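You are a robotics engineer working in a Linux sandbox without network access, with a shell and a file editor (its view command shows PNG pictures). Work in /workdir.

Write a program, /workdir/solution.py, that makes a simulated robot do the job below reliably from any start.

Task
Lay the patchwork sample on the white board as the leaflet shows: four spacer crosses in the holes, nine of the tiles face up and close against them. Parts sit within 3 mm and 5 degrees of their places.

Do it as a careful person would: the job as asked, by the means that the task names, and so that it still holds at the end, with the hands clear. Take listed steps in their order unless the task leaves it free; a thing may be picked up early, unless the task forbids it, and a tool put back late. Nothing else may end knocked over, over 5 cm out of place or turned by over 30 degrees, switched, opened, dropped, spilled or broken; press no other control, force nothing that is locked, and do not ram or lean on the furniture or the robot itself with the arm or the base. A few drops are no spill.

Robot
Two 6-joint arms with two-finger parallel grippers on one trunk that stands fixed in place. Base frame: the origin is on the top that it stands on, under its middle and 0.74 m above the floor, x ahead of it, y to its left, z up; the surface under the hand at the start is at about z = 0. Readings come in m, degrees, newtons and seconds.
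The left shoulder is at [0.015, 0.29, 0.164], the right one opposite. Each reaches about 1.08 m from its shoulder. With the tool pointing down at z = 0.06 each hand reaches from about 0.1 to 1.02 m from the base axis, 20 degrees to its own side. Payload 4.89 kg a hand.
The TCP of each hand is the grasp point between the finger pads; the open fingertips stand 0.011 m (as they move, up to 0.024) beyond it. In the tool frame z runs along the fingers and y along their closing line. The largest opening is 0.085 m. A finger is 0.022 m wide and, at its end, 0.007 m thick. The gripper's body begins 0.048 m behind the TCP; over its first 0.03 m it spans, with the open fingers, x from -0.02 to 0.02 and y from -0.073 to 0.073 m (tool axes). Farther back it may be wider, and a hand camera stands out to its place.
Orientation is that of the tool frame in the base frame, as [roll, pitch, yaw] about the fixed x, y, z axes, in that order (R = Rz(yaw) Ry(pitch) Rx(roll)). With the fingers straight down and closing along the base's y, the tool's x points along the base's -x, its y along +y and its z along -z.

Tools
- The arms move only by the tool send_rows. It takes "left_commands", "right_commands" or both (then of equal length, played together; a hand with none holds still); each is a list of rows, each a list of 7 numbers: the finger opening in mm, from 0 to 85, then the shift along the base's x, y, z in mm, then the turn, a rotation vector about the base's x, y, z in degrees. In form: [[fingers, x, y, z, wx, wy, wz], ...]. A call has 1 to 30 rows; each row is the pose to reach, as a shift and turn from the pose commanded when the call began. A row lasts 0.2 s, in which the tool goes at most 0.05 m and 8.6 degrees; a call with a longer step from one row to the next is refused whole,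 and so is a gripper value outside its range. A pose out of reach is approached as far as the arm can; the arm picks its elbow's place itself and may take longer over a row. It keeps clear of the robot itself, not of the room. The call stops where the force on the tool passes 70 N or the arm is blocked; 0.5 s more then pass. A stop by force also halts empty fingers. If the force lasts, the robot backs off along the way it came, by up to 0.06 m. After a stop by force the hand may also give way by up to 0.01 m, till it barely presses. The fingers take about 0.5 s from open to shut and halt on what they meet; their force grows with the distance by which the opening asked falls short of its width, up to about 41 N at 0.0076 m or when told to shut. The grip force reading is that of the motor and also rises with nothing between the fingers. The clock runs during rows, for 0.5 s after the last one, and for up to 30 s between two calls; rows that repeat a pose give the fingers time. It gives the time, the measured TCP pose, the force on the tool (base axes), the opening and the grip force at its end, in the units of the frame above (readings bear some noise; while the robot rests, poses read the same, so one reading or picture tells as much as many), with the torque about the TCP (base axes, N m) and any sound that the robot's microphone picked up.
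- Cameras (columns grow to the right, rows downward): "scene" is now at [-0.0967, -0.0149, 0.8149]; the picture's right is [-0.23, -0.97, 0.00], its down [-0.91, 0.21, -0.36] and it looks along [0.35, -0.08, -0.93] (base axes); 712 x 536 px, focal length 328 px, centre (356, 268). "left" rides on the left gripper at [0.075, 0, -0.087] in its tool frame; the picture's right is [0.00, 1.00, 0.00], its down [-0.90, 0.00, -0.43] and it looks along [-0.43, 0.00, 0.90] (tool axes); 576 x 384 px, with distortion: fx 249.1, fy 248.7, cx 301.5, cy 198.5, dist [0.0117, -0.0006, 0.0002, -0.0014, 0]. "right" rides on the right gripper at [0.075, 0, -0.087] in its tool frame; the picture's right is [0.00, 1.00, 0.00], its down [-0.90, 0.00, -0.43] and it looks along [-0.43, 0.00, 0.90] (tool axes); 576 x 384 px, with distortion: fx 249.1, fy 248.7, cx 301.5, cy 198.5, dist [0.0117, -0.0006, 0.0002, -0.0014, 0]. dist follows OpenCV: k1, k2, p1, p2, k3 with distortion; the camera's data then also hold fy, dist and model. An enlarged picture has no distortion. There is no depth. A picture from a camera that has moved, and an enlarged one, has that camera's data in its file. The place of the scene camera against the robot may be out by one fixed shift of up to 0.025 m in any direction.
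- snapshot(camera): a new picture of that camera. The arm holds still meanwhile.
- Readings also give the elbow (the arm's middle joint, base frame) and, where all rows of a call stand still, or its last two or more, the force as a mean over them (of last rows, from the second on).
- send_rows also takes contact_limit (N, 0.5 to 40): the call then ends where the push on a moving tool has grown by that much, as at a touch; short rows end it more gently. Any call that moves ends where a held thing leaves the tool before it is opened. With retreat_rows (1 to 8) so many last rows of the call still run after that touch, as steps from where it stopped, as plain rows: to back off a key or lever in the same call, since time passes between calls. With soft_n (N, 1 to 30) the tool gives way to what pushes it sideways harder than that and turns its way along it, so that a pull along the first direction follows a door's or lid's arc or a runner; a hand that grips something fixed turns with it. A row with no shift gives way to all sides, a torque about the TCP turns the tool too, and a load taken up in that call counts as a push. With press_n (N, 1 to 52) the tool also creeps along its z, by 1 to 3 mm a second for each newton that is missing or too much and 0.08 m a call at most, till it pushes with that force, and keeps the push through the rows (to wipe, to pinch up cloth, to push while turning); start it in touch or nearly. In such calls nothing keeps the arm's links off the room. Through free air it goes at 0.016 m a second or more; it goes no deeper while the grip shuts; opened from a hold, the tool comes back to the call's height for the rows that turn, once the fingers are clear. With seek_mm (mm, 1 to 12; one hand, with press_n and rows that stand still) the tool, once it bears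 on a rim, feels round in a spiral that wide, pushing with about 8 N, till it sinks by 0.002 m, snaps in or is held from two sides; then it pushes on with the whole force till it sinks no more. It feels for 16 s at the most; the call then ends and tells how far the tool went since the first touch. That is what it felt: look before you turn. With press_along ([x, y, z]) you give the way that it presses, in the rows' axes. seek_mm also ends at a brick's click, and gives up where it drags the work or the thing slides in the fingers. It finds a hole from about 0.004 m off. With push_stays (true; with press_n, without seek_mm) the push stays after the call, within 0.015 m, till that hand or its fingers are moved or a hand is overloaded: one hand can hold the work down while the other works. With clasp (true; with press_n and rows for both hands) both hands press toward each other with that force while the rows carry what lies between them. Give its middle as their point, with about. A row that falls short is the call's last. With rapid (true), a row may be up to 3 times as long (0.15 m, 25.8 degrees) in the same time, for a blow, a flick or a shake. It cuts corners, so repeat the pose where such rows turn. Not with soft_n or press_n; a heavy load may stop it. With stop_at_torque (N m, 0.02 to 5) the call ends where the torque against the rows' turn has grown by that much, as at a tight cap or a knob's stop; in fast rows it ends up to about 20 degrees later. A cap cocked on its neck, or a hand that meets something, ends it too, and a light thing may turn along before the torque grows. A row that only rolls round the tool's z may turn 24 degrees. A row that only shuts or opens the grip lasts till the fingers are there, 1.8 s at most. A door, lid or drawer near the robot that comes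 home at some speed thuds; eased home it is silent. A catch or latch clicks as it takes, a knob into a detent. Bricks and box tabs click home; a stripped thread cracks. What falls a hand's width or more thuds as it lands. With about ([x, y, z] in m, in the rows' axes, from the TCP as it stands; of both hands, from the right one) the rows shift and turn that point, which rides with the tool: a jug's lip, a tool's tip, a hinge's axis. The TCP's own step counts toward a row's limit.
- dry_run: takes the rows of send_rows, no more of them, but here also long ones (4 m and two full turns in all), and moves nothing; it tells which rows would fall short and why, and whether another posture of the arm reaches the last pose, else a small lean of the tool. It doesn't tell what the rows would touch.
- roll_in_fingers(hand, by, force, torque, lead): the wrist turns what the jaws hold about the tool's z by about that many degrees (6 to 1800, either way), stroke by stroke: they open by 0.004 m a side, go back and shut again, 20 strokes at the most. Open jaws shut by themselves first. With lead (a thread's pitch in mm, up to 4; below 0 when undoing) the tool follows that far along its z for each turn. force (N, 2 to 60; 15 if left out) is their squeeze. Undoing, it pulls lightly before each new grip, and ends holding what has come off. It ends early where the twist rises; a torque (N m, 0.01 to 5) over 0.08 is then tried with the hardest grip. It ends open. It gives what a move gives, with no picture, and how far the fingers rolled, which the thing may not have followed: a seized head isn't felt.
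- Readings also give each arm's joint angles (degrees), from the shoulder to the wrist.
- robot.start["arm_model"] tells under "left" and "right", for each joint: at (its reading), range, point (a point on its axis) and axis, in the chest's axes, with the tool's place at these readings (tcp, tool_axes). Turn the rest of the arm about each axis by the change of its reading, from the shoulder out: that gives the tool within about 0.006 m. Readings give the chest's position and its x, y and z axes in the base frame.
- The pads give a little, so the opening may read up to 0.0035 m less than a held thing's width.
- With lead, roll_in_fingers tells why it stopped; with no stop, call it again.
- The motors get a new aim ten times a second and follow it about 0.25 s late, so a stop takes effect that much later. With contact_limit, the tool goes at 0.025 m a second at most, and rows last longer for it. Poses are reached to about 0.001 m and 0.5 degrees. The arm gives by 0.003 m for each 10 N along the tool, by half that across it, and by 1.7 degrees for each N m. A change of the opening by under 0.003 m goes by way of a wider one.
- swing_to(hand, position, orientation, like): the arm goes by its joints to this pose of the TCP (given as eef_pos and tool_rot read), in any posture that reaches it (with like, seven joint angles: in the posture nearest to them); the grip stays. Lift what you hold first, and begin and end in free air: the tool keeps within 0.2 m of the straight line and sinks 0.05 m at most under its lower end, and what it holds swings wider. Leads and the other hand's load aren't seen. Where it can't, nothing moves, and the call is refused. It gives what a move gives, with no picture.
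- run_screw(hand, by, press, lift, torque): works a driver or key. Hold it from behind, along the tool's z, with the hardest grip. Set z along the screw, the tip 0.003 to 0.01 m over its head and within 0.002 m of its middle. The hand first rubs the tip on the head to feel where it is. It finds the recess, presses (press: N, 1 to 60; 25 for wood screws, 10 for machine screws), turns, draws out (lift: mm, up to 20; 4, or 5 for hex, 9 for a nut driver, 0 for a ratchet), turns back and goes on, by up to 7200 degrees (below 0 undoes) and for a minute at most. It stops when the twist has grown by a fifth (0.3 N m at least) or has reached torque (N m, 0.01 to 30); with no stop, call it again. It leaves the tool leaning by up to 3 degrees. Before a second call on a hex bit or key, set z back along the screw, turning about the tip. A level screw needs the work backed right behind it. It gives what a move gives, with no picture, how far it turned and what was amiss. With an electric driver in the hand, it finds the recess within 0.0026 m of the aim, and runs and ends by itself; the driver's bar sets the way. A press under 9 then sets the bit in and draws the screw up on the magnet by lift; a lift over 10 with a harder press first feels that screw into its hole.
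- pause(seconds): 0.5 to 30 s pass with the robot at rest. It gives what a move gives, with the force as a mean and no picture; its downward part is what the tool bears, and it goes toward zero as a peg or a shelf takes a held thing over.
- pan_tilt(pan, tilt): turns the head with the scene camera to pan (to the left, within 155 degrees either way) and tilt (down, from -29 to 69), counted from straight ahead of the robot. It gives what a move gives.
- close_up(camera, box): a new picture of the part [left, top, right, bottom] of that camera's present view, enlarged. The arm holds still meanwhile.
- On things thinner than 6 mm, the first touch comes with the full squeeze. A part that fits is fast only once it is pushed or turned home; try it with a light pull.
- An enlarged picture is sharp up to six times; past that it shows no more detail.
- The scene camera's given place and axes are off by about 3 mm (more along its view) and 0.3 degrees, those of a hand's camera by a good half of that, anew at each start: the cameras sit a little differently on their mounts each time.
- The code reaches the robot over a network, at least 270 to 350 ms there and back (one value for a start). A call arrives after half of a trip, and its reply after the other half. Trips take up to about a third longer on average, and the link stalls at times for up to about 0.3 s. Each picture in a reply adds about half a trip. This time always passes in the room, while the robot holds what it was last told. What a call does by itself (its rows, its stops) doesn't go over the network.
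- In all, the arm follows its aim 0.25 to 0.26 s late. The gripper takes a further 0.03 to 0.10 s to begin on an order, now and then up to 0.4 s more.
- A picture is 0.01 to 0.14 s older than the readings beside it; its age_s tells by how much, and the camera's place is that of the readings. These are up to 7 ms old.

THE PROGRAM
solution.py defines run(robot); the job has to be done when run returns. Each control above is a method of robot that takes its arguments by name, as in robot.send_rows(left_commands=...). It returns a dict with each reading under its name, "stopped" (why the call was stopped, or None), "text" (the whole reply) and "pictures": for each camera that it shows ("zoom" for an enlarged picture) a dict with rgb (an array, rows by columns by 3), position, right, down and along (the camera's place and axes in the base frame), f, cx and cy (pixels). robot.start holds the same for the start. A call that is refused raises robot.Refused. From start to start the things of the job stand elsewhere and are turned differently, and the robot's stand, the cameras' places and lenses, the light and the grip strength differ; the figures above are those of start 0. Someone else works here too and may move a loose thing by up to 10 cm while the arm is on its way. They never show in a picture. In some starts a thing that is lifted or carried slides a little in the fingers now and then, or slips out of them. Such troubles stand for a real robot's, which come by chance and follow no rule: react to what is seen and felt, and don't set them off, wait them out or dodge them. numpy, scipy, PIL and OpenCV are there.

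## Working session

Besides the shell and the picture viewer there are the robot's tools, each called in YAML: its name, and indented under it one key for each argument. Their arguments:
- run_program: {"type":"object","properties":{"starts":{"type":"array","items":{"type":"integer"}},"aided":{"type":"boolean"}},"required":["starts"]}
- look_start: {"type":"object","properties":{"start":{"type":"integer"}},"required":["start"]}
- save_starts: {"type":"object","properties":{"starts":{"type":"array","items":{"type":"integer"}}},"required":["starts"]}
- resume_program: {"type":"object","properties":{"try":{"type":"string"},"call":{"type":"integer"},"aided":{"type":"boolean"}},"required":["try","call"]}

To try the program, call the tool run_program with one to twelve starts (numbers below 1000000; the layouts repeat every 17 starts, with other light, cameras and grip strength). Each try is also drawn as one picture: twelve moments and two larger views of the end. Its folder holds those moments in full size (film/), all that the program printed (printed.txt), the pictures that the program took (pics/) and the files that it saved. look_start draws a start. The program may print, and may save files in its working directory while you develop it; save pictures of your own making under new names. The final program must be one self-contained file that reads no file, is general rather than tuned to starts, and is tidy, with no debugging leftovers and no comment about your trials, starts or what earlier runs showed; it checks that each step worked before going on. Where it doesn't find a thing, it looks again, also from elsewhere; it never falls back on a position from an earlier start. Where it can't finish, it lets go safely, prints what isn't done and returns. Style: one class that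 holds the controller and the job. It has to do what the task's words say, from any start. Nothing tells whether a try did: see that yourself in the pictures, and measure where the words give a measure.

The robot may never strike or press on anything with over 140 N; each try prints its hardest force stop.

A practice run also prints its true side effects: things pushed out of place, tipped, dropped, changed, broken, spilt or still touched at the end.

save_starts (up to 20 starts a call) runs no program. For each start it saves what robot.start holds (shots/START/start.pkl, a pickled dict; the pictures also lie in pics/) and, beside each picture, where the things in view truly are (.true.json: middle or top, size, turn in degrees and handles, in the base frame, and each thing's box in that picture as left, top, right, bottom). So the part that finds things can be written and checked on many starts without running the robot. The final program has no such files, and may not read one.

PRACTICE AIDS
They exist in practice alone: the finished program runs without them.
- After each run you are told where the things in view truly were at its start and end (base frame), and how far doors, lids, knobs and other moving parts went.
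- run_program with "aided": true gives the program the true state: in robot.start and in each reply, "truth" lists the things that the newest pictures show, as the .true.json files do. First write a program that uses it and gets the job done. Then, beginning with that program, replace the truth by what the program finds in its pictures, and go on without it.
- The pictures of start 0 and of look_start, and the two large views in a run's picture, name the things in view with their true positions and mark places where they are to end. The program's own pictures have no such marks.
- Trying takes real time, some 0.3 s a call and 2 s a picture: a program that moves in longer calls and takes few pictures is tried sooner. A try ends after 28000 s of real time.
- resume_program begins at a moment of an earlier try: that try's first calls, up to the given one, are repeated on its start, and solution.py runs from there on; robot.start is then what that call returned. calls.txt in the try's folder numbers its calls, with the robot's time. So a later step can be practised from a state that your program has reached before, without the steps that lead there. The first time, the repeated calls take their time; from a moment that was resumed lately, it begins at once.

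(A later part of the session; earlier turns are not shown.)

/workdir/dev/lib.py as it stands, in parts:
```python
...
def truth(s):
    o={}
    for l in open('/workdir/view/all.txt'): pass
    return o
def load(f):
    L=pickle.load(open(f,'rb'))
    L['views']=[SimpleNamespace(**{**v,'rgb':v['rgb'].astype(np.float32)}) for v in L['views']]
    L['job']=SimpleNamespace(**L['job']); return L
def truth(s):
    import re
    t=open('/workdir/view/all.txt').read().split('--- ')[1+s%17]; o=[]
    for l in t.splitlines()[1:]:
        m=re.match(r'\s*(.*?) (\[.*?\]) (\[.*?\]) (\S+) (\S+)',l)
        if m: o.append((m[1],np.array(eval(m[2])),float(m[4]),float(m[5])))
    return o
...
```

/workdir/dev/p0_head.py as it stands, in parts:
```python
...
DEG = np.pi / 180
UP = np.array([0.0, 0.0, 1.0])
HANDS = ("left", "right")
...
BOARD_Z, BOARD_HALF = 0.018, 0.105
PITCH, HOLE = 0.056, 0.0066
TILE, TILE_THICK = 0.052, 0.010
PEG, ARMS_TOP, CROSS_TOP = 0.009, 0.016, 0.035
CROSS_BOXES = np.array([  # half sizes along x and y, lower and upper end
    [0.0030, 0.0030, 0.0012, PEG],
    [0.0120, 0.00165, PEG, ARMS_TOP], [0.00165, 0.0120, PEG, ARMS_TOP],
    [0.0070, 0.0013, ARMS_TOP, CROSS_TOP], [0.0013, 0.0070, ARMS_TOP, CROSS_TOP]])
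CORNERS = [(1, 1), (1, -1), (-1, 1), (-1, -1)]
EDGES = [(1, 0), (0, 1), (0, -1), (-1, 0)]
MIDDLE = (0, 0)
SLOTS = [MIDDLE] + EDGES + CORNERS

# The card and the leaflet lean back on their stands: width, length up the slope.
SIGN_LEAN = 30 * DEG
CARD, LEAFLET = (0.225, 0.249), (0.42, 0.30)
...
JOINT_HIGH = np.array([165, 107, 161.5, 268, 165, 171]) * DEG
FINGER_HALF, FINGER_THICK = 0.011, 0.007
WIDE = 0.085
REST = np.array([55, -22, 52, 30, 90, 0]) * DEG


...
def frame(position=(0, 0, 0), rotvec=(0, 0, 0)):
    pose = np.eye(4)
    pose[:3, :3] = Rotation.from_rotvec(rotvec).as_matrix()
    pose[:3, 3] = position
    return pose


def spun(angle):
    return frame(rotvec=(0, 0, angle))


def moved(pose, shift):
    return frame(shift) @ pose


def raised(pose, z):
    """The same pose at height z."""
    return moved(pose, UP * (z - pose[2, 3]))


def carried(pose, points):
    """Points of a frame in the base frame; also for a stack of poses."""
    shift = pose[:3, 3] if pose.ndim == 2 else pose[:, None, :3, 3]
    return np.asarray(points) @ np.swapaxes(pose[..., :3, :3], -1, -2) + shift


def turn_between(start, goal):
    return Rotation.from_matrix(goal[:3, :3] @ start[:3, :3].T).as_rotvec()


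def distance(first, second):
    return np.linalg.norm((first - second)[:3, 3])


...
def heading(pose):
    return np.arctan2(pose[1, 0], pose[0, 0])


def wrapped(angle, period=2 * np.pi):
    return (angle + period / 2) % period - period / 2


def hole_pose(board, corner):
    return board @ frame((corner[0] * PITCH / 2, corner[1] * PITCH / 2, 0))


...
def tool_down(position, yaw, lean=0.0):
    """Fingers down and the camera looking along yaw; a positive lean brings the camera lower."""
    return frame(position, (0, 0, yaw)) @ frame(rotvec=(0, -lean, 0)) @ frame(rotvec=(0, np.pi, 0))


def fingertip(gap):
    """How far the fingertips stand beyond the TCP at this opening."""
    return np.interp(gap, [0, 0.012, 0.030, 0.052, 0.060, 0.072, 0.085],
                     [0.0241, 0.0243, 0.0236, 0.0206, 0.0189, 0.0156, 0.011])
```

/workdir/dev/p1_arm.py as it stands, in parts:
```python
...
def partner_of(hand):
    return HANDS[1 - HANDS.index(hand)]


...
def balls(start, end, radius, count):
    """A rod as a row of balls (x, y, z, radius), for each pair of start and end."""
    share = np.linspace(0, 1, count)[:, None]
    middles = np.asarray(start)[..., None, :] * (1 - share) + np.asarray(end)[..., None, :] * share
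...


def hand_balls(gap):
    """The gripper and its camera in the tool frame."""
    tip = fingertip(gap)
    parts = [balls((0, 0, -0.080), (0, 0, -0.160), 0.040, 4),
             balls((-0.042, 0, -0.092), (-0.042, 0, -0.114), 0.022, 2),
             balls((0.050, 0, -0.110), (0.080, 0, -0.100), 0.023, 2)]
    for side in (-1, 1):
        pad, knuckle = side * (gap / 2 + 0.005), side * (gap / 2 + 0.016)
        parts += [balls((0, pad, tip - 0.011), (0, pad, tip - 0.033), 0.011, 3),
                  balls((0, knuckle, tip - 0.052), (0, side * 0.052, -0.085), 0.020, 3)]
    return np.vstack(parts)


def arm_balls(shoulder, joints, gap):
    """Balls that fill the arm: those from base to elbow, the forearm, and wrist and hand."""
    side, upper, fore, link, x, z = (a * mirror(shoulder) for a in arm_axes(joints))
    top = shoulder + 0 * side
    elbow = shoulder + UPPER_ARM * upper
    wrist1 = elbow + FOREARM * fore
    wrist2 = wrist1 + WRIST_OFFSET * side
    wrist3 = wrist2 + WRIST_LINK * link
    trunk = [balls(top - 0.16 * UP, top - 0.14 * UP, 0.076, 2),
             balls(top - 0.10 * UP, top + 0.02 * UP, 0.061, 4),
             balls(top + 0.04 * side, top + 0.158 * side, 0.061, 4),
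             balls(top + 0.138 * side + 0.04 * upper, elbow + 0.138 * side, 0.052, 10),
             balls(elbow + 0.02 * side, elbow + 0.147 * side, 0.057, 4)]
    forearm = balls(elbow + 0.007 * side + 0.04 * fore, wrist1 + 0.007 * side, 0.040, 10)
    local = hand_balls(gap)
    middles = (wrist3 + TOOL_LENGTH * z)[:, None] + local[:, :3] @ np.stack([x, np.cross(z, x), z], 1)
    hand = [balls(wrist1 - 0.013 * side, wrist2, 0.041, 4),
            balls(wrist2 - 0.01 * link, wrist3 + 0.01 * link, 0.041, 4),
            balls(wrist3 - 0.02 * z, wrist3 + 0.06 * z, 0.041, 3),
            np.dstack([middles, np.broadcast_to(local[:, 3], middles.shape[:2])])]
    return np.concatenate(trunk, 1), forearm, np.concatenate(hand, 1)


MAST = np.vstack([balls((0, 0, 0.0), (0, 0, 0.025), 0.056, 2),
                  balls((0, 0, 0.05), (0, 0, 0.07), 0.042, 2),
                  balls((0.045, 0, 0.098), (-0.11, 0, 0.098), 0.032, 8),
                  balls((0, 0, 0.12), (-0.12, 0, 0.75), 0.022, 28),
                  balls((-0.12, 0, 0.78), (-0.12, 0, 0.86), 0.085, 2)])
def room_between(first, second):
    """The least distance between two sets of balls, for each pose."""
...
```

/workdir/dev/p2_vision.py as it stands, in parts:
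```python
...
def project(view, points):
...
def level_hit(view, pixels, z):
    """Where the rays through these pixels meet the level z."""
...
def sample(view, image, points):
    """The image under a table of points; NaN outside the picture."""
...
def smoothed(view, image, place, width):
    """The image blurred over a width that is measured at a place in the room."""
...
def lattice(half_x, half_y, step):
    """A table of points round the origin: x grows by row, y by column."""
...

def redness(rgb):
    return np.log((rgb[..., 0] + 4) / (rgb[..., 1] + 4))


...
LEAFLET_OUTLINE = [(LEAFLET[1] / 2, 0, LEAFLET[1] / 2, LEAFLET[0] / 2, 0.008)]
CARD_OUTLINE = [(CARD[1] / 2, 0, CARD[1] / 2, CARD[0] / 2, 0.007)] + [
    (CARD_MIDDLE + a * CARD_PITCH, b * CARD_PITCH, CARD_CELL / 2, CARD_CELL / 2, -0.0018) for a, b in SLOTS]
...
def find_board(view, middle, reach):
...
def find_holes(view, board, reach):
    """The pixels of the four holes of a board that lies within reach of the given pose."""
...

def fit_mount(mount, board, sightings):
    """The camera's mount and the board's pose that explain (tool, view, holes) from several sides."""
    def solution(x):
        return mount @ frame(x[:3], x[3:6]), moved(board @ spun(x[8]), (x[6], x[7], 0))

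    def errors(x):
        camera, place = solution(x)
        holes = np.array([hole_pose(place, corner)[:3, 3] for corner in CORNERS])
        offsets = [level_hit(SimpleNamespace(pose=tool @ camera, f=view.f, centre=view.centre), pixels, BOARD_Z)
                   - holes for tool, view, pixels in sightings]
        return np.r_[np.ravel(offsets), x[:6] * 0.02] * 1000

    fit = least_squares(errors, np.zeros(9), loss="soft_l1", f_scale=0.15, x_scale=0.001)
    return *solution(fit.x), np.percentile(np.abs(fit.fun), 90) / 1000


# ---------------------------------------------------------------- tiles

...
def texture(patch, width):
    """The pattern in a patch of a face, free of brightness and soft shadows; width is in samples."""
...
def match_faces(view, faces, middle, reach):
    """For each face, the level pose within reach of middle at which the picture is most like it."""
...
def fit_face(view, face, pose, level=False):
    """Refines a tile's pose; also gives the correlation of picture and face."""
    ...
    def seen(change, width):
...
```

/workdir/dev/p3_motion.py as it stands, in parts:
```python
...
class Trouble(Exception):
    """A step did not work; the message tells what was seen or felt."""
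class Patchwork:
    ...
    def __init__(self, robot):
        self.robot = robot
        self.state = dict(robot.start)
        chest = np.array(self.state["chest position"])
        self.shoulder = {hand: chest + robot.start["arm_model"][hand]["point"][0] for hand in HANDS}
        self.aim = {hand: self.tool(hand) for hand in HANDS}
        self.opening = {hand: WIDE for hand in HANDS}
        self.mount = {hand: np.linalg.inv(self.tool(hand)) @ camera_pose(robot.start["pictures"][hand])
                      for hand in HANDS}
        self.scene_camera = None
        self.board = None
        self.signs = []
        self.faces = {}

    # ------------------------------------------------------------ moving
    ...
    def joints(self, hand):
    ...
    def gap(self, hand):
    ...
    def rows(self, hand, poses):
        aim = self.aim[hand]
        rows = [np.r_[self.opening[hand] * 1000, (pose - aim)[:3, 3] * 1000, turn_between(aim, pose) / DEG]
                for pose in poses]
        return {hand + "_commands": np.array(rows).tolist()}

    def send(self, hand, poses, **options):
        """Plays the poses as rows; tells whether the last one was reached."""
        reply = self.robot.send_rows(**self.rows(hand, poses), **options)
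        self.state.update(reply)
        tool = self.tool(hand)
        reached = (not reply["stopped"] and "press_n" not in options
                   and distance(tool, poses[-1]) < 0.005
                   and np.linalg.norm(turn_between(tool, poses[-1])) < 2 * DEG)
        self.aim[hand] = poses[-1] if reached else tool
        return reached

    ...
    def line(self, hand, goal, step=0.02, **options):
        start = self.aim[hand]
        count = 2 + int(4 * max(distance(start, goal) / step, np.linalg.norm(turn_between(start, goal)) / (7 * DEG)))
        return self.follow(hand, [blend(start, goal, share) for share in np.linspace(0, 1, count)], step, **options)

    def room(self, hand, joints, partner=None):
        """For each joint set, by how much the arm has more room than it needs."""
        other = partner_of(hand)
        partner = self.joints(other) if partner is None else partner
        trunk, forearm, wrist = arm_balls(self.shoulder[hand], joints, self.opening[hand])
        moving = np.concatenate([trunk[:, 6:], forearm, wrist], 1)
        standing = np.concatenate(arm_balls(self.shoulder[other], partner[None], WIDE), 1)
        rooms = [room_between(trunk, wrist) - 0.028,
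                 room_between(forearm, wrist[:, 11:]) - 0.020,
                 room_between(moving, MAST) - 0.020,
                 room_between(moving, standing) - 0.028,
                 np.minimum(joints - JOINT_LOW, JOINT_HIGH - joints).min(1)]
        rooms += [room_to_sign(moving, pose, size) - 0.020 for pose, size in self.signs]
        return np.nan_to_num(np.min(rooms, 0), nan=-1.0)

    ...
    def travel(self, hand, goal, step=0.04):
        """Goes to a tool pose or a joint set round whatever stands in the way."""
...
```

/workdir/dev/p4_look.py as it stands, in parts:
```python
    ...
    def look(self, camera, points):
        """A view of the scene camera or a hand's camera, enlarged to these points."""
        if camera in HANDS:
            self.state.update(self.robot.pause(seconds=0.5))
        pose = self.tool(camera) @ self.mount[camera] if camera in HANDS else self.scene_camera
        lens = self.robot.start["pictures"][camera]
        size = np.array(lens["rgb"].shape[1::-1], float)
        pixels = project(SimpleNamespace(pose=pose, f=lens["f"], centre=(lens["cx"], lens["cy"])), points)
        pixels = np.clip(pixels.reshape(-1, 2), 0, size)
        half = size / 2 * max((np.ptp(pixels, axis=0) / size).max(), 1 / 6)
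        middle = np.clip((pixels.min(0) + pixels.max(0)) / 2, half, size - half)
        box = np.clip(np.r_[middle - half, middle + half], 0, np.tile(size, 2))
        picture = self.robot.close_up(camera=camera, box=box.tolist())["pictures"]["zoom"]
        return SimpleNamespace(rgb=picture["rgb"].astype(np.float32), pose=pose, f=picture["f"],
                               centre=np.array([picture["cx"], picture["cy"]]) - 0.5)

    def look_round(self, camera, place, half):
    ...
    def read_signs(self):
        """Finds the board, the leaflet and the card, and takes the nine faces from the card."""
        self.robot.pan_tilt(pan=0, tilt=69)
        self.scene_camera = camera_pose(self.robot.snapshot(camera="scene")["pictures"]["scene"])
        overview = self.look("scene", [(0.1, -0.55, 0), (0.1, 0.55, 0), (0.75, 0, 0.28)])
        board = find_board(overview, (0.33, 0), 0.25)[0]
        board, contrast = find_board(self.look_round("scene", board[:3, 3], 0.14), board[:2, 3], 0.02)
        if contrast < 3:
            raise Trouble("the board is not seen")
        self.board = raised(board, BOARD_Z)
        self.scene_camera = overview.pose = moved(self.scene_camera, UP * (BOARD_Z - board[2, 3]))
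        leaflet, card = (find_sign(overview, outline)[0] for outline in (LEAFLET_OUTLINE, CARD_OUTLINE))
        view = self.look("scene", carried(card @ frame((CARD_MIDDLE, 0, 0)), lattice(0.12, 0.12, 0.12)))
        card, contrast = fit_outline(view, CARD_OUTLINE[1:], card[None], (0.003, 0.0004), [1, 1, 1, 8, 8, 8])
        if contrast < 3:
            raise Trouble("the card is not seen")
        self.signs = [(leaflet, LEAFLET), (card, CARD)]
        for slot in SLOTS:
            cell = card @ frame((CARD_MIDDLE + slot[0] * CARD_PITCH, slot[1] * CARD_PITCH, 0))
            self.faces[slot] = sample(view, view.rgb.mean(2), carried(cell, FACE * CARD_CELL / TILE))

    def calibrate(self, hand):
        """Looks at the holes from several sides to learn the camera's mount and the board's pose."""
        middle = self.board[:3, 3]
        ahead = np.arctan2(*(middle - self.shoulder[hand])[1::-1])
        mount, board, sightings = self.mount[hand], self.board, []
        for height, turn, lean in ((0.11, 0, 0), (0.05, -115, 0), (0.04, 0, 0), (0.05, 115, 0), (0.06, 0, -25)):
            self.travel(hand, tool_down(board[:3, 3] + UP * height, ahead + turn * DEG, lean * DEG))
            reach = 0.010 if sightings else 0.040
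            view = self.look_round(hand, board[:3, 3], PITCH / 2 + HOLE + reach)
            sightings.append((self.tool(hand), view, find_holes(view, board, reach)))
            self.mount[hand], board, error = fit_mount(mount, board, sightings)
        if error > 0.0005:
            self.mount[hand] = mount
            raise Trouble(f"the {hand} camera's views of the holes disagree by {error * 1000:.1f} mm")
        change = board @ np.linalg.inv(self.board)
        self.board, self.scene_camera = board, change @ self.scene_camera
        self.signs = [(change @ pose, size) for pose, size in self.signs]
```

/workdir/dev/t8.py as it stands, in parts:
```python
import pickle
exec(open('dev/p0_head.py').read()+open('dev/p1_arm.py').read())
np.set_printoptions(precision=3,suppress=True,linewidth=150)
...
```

```bash
cd /workdir; python3 - <<'EOF'
s=open('dev/p1_arm.py').read()
a=s.index('def hand_balls(gap):'); b=s.index('def arm_balls(')
s=s[:a]+'''def hand_balls(gap):
    """The gripper and its camera in the tool frame; the last six balls are the fingers."""
    tip = fingertip(gap)
    parts = [balls((0, 0, -0.080), (0, 0, -0.160), 0.040, 4),
             balls((-0.042, 0, -0.092), (-0.042, 0, -0.114), 0.022, 2),
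             balls((0.050, 0, -0.110), (0.080, 0, -0.100), 0.023, 2)]
    parts += [balls((0, y * (gap / 2 + 0.016), tip - 0.052), (0, y * 0.052, -0.085), 0.020, 3) for y in (-1, 1)]
    parts += [balls((0, y, tip - 0.011), (0, y, tip - 0.033), 0.011, 3) for y in (-gap / 2 - 0.005, gap / 2 + 0.005)]
    return np.vstack(parts)


def finger_boxes(gap):
    """Middles and half sizes of the fingers' thin ends and thicker shafts, in the tool frame."""
    tip = fingertip(gap)
    return np.array([[(0, side * (gap + thick) / 2, tip - back), (FINGER_HALF, thick / 2, length / 2)]
                     for side in (-1, 1) for thick, back, length in ((0.007, 0.004, 0.008), (0.013, 0.028, 0.04))])


def clearance(tool, gap, points, support):
    """How far the hand stays from the table and these points; the fingers may come close to the support."""
    points = points[np.linalg.norm(points - tool[:3, 3], axis=1) < 0.19]
    local = np.vstack([carried(np.linalg.inv(tool), points), (1, 1, 1)])
    body = hand_balls(gap)[:-6]
    least = min(room_between(body, np.insert(local, 3, 0.003, 1)),
                (carried(tool, body[:, :3])[:, 2] - body[:, 3]).min() - 0.006)
    local = local[np.append(points[:, 2] > support + 0.003, True)]
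    for middle, half in finger_boxes(gap):
        outside = np.abs(local - middle) - half
        least = min(least, (np.linalg.norm(np.maximum(outside, 0), axis=1) + np.minimum(outside.max(1), 0)).min())
    return least


def lifted(tool, support):
    """The pose over this one at which the hand and what it took from the support pass over everything."""
    body = hand_balls(TILE)[:-6]
    lowest = (carried(tool, body[:, :3])[:, 2] - body[:, 3]).min()
    return moved(tool, UP * (CARRY - min(support, lowest)))


'''+s[b:]
open('dev/p1_arm.py','w').write(s)

s=open('dev/p0_head.py').read()
s=s.replace('''FINGER_HALF, FINGER_THICK = 0.011, 0.007
WIDE = 0.085
REST = np.array([55, -22, 52, 30, 90, 0]) * DEG
''','''FINGER_HALF, WIDE = 0.011, 0.085
CARRY = 0.058
# An idle arm rests out of the scene camera's way, or stands upright with its shoulder turned aside.
REST = np.array([55, -22, 52, 30, 90, 0]) * DEG
PARKS = [REST] + [np.array([pan, 0, 20, 20, 90, 0]) * DEG for pan in (100, 140, 0, -50, -90)]
''')
open('dev/p0_head.py','w').write(s)

s=open('dev/p2_vision.py').read()
a=s.index('def fit_mount('); b=s.index('# ---------------------------------------------------------------- tiles')
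s=s[:a]+'''def fit_mounts(mounts, board, sightings):
    """The cameras' mounts and the board's pose that explain sightings of the holes, and the error left."""
    def solution(x):
        changes = dict(zip(HANDS, x[3:].reshape(2, 2, 3)))
        return {hand: mounts[hand] @ frame(*changes[hand]) for hand in HANDS}, moved(board @ spun(x[2]), (*x[:2], 0))

    def errors(x):
        cameras, place = solution(x)
        holes = np.array([hole_pose(place, corner)[:3, 3] for corner in CORNERS])
        offsets = [level_hit(SimpleNamespace(pose=tool @ cameras[hand], f=view.f, centre=view.centre), pixels, BOARD_Z)
                   - holes for hand, tool, view, pixels in sightings]
        return np.r_[np.ravel(offsets), x[3:] * 0.02] * 1000

    fit = least_squares(errors, np.zeros(15), loss="soft_l1", f_scale=0.15, x_scale=0.001)
    return *solution(fit.x), np.percentile(np.abs(fit.fun), 90) / 1000


'''+s[b:]
s+='''

def tile_grasps(tile):
    """Tool poses that take a tile by the middles of two sides, with the fingertips just off the ground."""
    for quarter, lean in itertools.product(range(4), np.array([0, 10, -10, 20, -20, 30, -30, 40, -40]) * DEG):
        tips = UP * (0.003 + FINGER_HALF * abs(np.sin(lean)) - TILE_THICK)
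        yield tile @ tool_down(tips, quarter * np.pi / 2, lean) @ frame(-UP * fingertip(TILE))


# ---------------------------------------------------------------- crosses

ORANGE = 0.43
SIGNS = np.array(list(itertools.product((-1, 1), repeat=3)))
CROSS_CORNERS = np.array([SIGNS * (x, y, (high - low) / 2) + UP * (high + low) / 2 for x, y, low, high in CROSS_BOXES])
CROSS_MIDDLE = UP * CROSS_TOP / 2


def lying(tilt, roll):
    """A cross that lies on its arms and its handle, with its middle over the origin."""
    pose = frame(rotvec=(0, tilt, 0)) @ spun(roll)
    return moved(pose, -carried(pose, CROSS_MIDDLE) * (1, 1, 0) - UP * carried(pose, CROSS_CORNERS)[..., 2].min())


# The ways a cross comes to rest: on the table, in a hole, on a tile, on the board or the stand.
LYING = [lying(101.3 * DEG, 45 * DEG), lying(104.7 * DEG, 0)]
CROSS_RESTS = ([spun(yaw * DEG) @ frame(UP * z) for z in (0, BOARD_Z - PEG, BOARD_Z) for yaw in range(0, 90, 10)]
               + [spun(yaw * DEG) @ frame(UP * z) @ pose
                  for z in (0, TILE_THICK, BOARD_Z) for pose in LYING for yaw in range(0, 360, 15)])


def hull_distance(corners, pixels):
    """How far pixels lie outside the convex hull of the corners; negative inside."""
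    hull = corners[cv2.convexHull(corners.astype(np.float32), returnPoints=False)[:, 0]]
    edges = np.roll(hull, -1, 0) - hull
    normals = edges[:, ::-1] * (1, -1) / np.linalg.norm(edges, axis=1)[:, None]
    return (pixels @ normals.T - (hull * normals).sum(1)).max(1)


def orange_outlines(view):
    """The outlines of the orange patches that are large enough to be crosses."""
    red = cv2.resize(redness(cv2.GaussianBlur(view.rgb, (0, 0), 0.7)), None, fx=2, fy=2)
    outlines = []
    for contour in cv2.findContours((red > ORANGE).astype(np.uint8), cv2.RETR_EXTERNAL, cv2.CHAIN_APPROX_NONE)[0]:
        pixels = contour[:, 0] / 2 - 0.25
        scale = np.linalg.norm(level_hit(view, pixels.mean(0), BOARD_Z) - view.pose[:3, 3]) / view.f
        if cv2.contourArea(contour) * (scale / 2) ** 2 > 0.00008:
            outlines.append(pixels[np.linspace(0, len(pixels) - 1, 160).astype(int)])
    return outlines


def outline_errors(view, pixels, cross):
    distances = [hull_distance(corners, pixels) for corners in project(view, carried(cross, CROSS_CORNERS))]
    return np.min(distances, 0) * np.linalg.norm(carried(cross, CROSS_MIDDLE) - view.pose[:3, 3]) / view.f


def fit_cross(view, pixels, cross, axes, freedom):
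    """Fits a cross to its outline by shifts and turns of about the size of freedom, in the given axes."""
    pivot = moved(axes, carried(cross, CROSS_MIDDLE) - axes[:3, 3])
    held = np.linalg.inv(pivot) @ cross

    def posed(x):
        return pivot @ frame(*(x[:6] * freedom).reshape(2, 3)) @ held

    def errors(x):
        return np.r_[outline_errors(view, pixels, posed(x)) / 0.0004 - x[6] / 2, x]

    fit = least_squares(errors, np.zeros(7), loss="cauchy", max_nfev=25)
    return posed(fit.x), np.abs(fit.fun[:-7]).mean() * 0.0004


def find_cross(view, pixels):
    """The resting cross that best explains an outline, and the mean error."""
    middle, guesses = (pixels.min(0) + pixels.max(0)) / 2, []
    for cross in CROSS_RESTS:
        centre = carried(cross, CROSS_MIDDLE)
        cross = moved(cross, level_hit(view, middle, centre[2]) - centre)
        corners = project(view, carried(cross, CROSS_CORNERS)).reshape(-1, 2)
        ends = level_hit(view, [middle, (corners.min(0) + corners.max(0)) / 2], centre[2])
        cross = moved(cross, ends[0] - ends[1])
        guesses.append((np.abs(outline_errors(view, pixels, cross)).mean(), cross))
    guesses.sort(key=lambda guess: guess[0])
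    return min((fit_cross(view, pixels, cross, np.eye(4), [0.01, 0.01, 0, 0, 0, 0.5]) for _, cross in guesses[:14]),
               key=lambda fit: fit[1])


def cross_grasps(cross):
    """Tool poses that take a cross by its handle, clear of its arms."""
    back = frame(-UP * fingertip(0.012))
    if cross[2, 2] > 0.7:
        for quarter, lean, above in itertools.product(range(4), np.array([0, 15, -15, 30, -30]) * DEG, (0.002, 0.006)):
            tips = UP * (ARMS_TOP + above + FINGER_HALF * abs(np.sin(lean)))
            yield cross @ tool_down(tips, (quarter + 0.5) * np.pi / 2, lean) @ back
        return
    ground = carried(cross, CROSS_CORNERS)[..., 2].min()
    along = frame((*cross[:2, 3], ground)) @ spun(np.arctan2(cross[1, 2], cross[0, 2]))
    for lean in np.array([0, 15, 30, 54]) * DEG:
        tips = (0.0191 + FINGER_HALF * np.cos(lean), 0, 0.0015 + FINGER_HALF * np.sin(lean))
        yield along @ tool_down(tips, 0, -lean) @ back
        yield along @ tool_down(tips, np.pi, lean) @ back
'''
open('dev/p2_vision.py','w').write(s)

s=open('dev/p4_look.py').read()
a=s.index('    def calibrate(')
s=s[:a]+'''    def calibrate(self):
        """Looks at the holes from several sides to learn the hand cameras' mounts and the board's pose."""
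        mounts, board, sightings = self.mount, self.board, []
        for hand in HANDS:
            self.make_way(hand)
            ahead = np.arctan2(*(board[:3, 3] - self.shoulder[hand])[1::-1])
            for aside, height, turn, lean in ((0, 0.11, 0, 0), (0, 0.05, -115, 0), (0.04, 0.11, 0, 0), (0, 0.04, 0, 0),
                                              (0, 0.05, 115, 0), (-0.04, 0.11, 0, 0), (0, 0.06, 0, -25)):
                self.travel(hand, tool_down(carried(board, (0, aside, height)), ahead + turn * DEG, lean * DEG))
                reach = 0.040 if height > 0.1 else 0.010
                view = self.look_round(hand, board[:3, 3], PITCH / 2 + HOLE + reach)
                sightings.append((hand, self.tool(hand), view, find_holes(view, board, reach)))
                self.mount, board, error = fit_mounts(mounts, board, sightings)
            self.balance(hand, view, board)
        if error > 0.0005:
            self.mount = mounts
            raise Trouble(f"the hand cameras' views of the holes disagree by {error * 1000:.1f} mm")
        change = board @ np.linalg.inv(self.board)
        self.board, self.scene_camera = board, change @ self.scene_camera
        self.signs = [(change @ pose, size) for pose, size in self.signs]

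    def balance(self, camera, view, board):
        """Sets a camera's colours so that the board looks white."""
        white = np.nanmedian(sample(view, view.rgb, carried(board, lattice(0.02, 0.02, 0.002))), (0, 1))
        self.gains[camera] = self.gains[camera] * white.mean() / white

    def survey(self):
        """Finds the parts and the bare table anew with the scene camera."""
        for hand in HANDS:
            self.park(hand, REST)
        self.tiles, self.crosses = {}, []
        self.bare = np.zeros(TABLE.shape[:2], bool)
        for x, y in itertools.product((0.42, 0.08), (0, -0.39, 0.39)):
            middle = np.array([x, y, TILE_THICK])
            self.note_parts(self.look("scene", middle + lattice(0.21, 0.235, 0.005)), middle, 0.22)

    def search(self, found):
        """Looks over the table with the hand cameras until a missing part is found."""
        for hand, (x, y, yaw) in itertools.product(HANDS, ((0.33, 0.1, 0), (0.33, 0.38, 30), (0.25, 0.2, 180),
                                                           (0.33, 0.45, 130), (0.25, -0.1, 180))):
            if found():
                return
            side = np.sign(self.shoulder[hand][1])
            self.make_way(hand)
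            self.travel(hand, tool_down((x, side * y, 0.25), side * yaw * DEG))
            middle = raised(self.tool(hand), TILE_THICK) @ (-0.08, 0, 0, 1)
            self.note_parts(self.look_round(hand, middle[:3], 0.2), middle[:3], 0.2)

    def note_parts(self, view, middle, reach):
        """Adds the tiles and crosses in a view to the known ones."""
        for slot, (score, tile) in match_faces(view, self.faces, middle, reach).items():
            tile = self.tile_at(view, slot, tile) if score > 0.5 and slot not in self.tiles else None
            if tile is not None:
                self.tiles[slot] = tile
                self.bare |= np.abs(carried(np.linalg.inv(tile), TABLE)[..., :2]).max(2) < TILE / 2 + 0.004
        leaflet = project(view, carried(self.signs[0][0], LEAFLET_PRINT).reshape(-1, 3))
        for pixels in orange_outlines(view):
            whole = (pixels > 1).all() and (pixels < np.array(view.rgb.shape[1::-1]) - 2).all()
            if whole and hull_distance(leaflet, pixels).mean() > 0:
                cross, error = find_cross(view, pixels)
                if error < 0.0025 and all(apart(cross, known) > 0.018 for known in self.crosses):
                    self.crosses.append(cross)
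        self.note_bare(view)

    def note_bare(self, view):
        """Marks where a view shows the table. Crosses count as table, since their shapes are known."""
        red = redness(cv2.GaussianBlur(view.rgb, (0, 0), 1.0))
        orange = smoothed(view, (red > ORANGE).astype(np.float32), self.board[:3, 3], 0.001) > 0.05
        free = ((red < -0.15) | orange).astype(np.float32)
        for z in (0, TILE_THICK - 0.001):
            self.bare |= sample(view, free, TABLE + UP * z) > 0.5

    def tile_at(self, view, slot, guess):
        """The pose of a tile near a guess, set down on the table or the board if it lies flat; else None."""
        tile, score = fit_face(view, self.faces[slot], guess)
        if tile[2, 2] > np.cos(3 * DEG):
            on_board = np.abs(carried(np.linalg.inv(self.board), tile[:3, 3])[:2]).max() < BOARD_HALF
            z = TILE_THICK + BOARD_Z * on_board
            if abs(tile[2, 3] - z) < 0.001 + 0.012 * distance(tile, view.pose):
                level = frame(level_hit(view, project(view, tile[:3, 3]), z)) @ spun(heading(tile))
                tile, score = fit_face(view, self.faces[slot], level, level=True)
        return tile if score > 0.7 and tile[2, 2] > 0.7 and -0.01 < tile[2, 3] < 0.07 else None

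    def see_tile(self, hand, slot):
        """Measures a tile with the hand's camera, near the place where it was last seen."""
        known = self.tiles[slot]
        view = self.look_round(hand, known[:3, 3], 0.055)
        guess = match_faces(view, {slot: self.faces[slot]}, known[:3, 3], 0.02)[slot][1]
        tile = self.tile_at(view, slot, guess)
        if tile is None:
            raise Trouble(f"the {NAMES[slot]} tile is not where it was")
        self.note_bare(view)
        self.tiles[slot] = nearest(self.alike(slot, tile), known)
        return self.tiles[slot]

    def cross_outline(self, hand, expected):
        """A view of a cross, and its outline as far as the fingers do not hide it."""
        middle = carried(expected, CROSS_MIDDLE)
        view = self.look(hand, middle + SIGNS * 0.026)
        outlines = orange_outlines(view)
        offsets = [np.linalg.norm(level_hit(view, pixels.mean(0), middle[2]) - middle) for pixels in outlines]
        if min(offsets, default=1) > 0.025:
            raise Trouble("the cross is not where it was")
        pixels = outlines[np.argmin(offsets)]
        for centre, half in finger_boxes(self.gap(hand)):
            finger = project(view, carried(self.tool(hand), centre + SIGNS * (half + 0.0008)))
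            pixels = pixels[hull_distance(finger, pixels) > 0]
        if len(pixels) < 30:
            raise Trouble("the cross is hidden")
        return view, pixels

    def see_cross(self, hand, index):
        """Measures a resting cross with the hand's camera, near the place where it was last seen."""
        known = self.crosses[index]
        view, pixels = self.cross_outline(hand, known)
        cross, error = find_cross(view, pixels)
        if error > 0.0008:
            cross, error = fit_cross(view, pixels, cross, np.eye(4), [0.01, 0.01, 0.005, 0.3, 0.3, 0.3])
        self.note_bare(view)
        self.crosses[index] = nearest(quarter_turns(cross), known)
        return self.crosses[index]

    def alike(self, slot, tile):
        """The poses in which a tile looks the same as in this one."""
        face = texture(self.faces[slot], 3)
        return [pose for k, pose in enumerate(quarter_turns(tile)) if np.mean(face * np.rot90(face, k)) > 0.8]
'''
s=s.replace('''SimpleNamespace(rgb=picture["rgb"].astype(np.float32), pose=pose, f=picture["f"],''','''SimpleNamespace(rgb=np.float32(picture["rgb"] * self.gains[camera]), pose=pose, f=picture["f"],''')
s=s.replace('''        board, contrast = find_board(self.look_round("scene", board[:3, 3], 0.14), board[:2, 3], 0.02)
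        if contrast < 3:
            raise Trouble("the board is not seen")
''','''        view = self.look_round("scene", board[:3, 3], 0.14)
        board, contrast = find_board(view, board[:2, 3], 0.02)
        if contrast < 3:
            raise Trouble("the board is not seen")
        self.balance("scene", view, board)
''')
open('dev/p4_look.py','w').write(s)

s=open('dev/p0_head.py').read()
s=s.replace('''def hole_pose(''','''def quarter_turns(pose):
    return [pose @ spun(quarter * np.pi / 2) for quarter in range(4)]


def angle(first, second):
    return np.linalg.norm(turn_between(first, second))


def nearest(poses, other):
    """The one of these poses that is turned least against the other."""
    return min(poses, key=lambda pose: angle(pose, other))


def hole_pose(''')
s=s.replace('''def spun(angle):
    return frame(rotvec=(0, 0, angle))''','''def spun(yaw):
    return frame(rotvec=(0, 0, yaw))''')
s=s.replace('''def wrapped(angle, period=2 * np.pi):
    return (angle + period / 2) % period - period / 2''','''def wrapped(value):
    return (value + np.pi) % (2 * np.pi) - np.pi''')
s=s.replace('''SLOTS = [MIDDLE] + EDGES + CORNERS
''','''SLOTS = [MIDDLE] + EDGES + CORNERS
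NAMES = dict(zip(SLOTS, ("middle", "far", "left", "right", "near", "far left", "far right", "near left", "near right")))
''')
open('dev/p0_head.py','w').write(s)
s=open('dev/p2_vision.py').read()
s=s.replace('''def redness(rgb):''','''TABLE = lattice(0.37, 0.62, 0.002) + (0.25, 0, 0)


def redness(rgb):''')
s=s.replace('''CARD_OUTLINE = [''','''LEAFLET_PRINT = lattice(LEAFLET[1] / 2 - 0.02, LEAFLET[0] / 2, 0.01) + (LEAFLET[1] / 2, 0, 0)
CARD_OUTLINE = [''')
s=s.replace('''def hull_distance(''','''def apart(first, second):
    """The distance between the middles of two crosses."""
    return np.linalg.norm(carried(first, CROSS_MIDDLE) - carried(second, CROSS_MIDDLE))


def hull_distance(''')
open('dev/p2_vision.py','w').write(s)

s=open('dev/p3_motion.py').read()
s=s.replace('''        self.scene_camera = None
        self.board = None
        self.signs = []
        self.faces = {}
''','''        self.gains = {camera: np.ones(3) for camera in (*HANDS, "scene")}
        self.scene_camera = None
        self.board = None
        self.signs = []  # the leaflet and the card: pose and size
        self.faces = {}  # the pattern that belongs in each slot
        self.tiles = {}  # where the tile for each slot was last seen
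        self.crosses = []
        self.bare = None  # where on TABLE nothing stands but known parts
        self.held = None  # the hand that holds a part, and the pose at which it took it
''')
s=s.replace("np.array(rows).tolist()","np.round(rows, 3).tolist()")
s=s.replace('''        reached = (not reply["stopped"] and "press_n" not in options
                   and distance(tool, poses[-1]) < 0.005
                   and np.linalg.norm(turn_between(tool, poses[-1])) < 2 * DEG)''','''        reached = (not reply["stopped"] and "press_n" not in options
                   and distance(tool, poses[-1]) < 0.005 and angle(tool, poses[-1]) < 2 * DEG)''')
s=s.replace("np.linalg.norm(turn_between(start, goal)) / (7 * DEG)","angle(start, goal) / (7 * DEG)")
s=s.replace('''room_between(trunk, wrist) - 0.028,''','''room_between(trunk, wrist) - 0.037,''').replace("MAST) - 0.020","MAST) - 0.010").replace("standing) - 0.028,","standing) - 0.034,\n                 0.68 - (np.abs(moving[..., 1]) + moving[..., 3]).max(1),").replace("pose, size) - 0.020","pose, size) - 0.012")
s+='''
    def park(self, hand, posture):
        if np.abs(self.joints(hand) - posture).max() > 3 * DEG:
            self.travel(hand, posture)

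    def make_way(self, hand, posture=REST):
        """Parks the other arm, so that this one can work."""
        other = partner_of(hand)
        if self.tool(other)[2, 3] > 0.45 and np.abs(self.joints(other) - posture).max() > 3 * DEG:
            if self.room(other, np.linspace(self.joints(other), posture, 20)).min() < 0:
                self.park(hand, REST)
        self.park(other, posture)

    def set_opening(self, hand, opening, rows=3):
        if opening != self.opening[hand]:
            steps = np.linspace(self.opening[hand], opening, rows + 1)[1:].tolist() + [opening] * 3
            self.opening[hand] = opening
            commands = [[step * 1000, 0, 0, 0, 0, 0, 0] for step in steps]
            self.state.update(self.robot.send_rows(**{hand + "_commands": commands}))

    def settle(self, hand, goal, shift=0.0006, turn=0.5 * DEG):
        """Comes to a pose precisely. The arm ignores tiny steps, so each trial begins with a hop."""
        for _ in range(8):
            tool = self.tool(hand)
            if distance(tool, goal) < shift and angle(tool, goal) < turn:
                return
            aim = frame(rotvec=0.8 * turn_between(tool, goal)) @ self.aim[hand]
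            aim[:3, 3] = (self.aim[hand] + 0.8 * (goal - tool))[:3, 3]
            hop = moved(aim @ spun(1.5 * DEG * (angle(tool, goal) > turn)), UP * 0.003)
            self.send(hand, [hop, hop, aim, aim, aim])

    def creep(self, hand, direction, force, rows, **options):
        """Creeps on with a limited push; tells how far the tool went."""
        before = self.tool(hand)
        along = np.asarray(direction) / np.linalg.norm(direction)
        self.send(hand, [self.aim[hand]] * rows, press_n=force, press_along=along.tolist(), **options)
        return (self.tool(hand) - before)[:3, 3] @ along
'''
open('dev/p3_motion.py','w').write(s)
EOF
cat > dev/t13.py <<'EOF'
from lib import *
ims=[]
for s in (0,3):
    L=load(f'runs/009_start{s}/log.pkl'); v=L['views'][-3]; v.rgb=v.rgb*np.float32([.935,1,1.1]); T=[t for t in truth(s) if 'cross' in t[0]]
    t=time.time()
    for px in orange_outlines(v):
        c,e=find_cross(v,px); m=carried(c,CROSS_MIDDLE); tr=min(T,key=lambda t:np.linalg.norm(t[1]-m))
        print(((m-tr[1])*1000).round(1),'tilt',round(np.arccos(c[2,2])/DEG),tr[3],'yaw',round(heading(c)/DEG%90),tr[2]%90,'err',round(e*1000,2),round(time.time()-t,2))
EOF
python3 dev/t13.py
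```

```text
[-0.  -2.5 -0.5] tilt 0 0.0 yaw 9 10.0 err 0.26 0.5
[ 0.7 -1.2 -0.5] tilt 0 0.0 yaw 63 63.0 err 0.28 0.93
[ 7.1 -6.2 -9.5] tilt 0 0.0 yaw 3 4.0 err 0.47 1.33
[ 8.  -6.9 -9.5] tilt 0 0.0 yaw 3 4.0 err 0.48 1.71
[-5.2  1.8 10.2] tilt 101 102.0 yaw 77 54.0 err 0.27 0.6
[ 0.4 -1.   0.2] tilt 101 102.0 yaw 33 10.0 err 0.26 0.99
[ 1.2 -0.8 -0.5] tilt 0 0.0 yaw 0 0.0 err 0.42 1.49
[ 1.6 -0.6 -0.5] tilt 0 0.0 yaw 88 88.0 err 0.26 2.03
```

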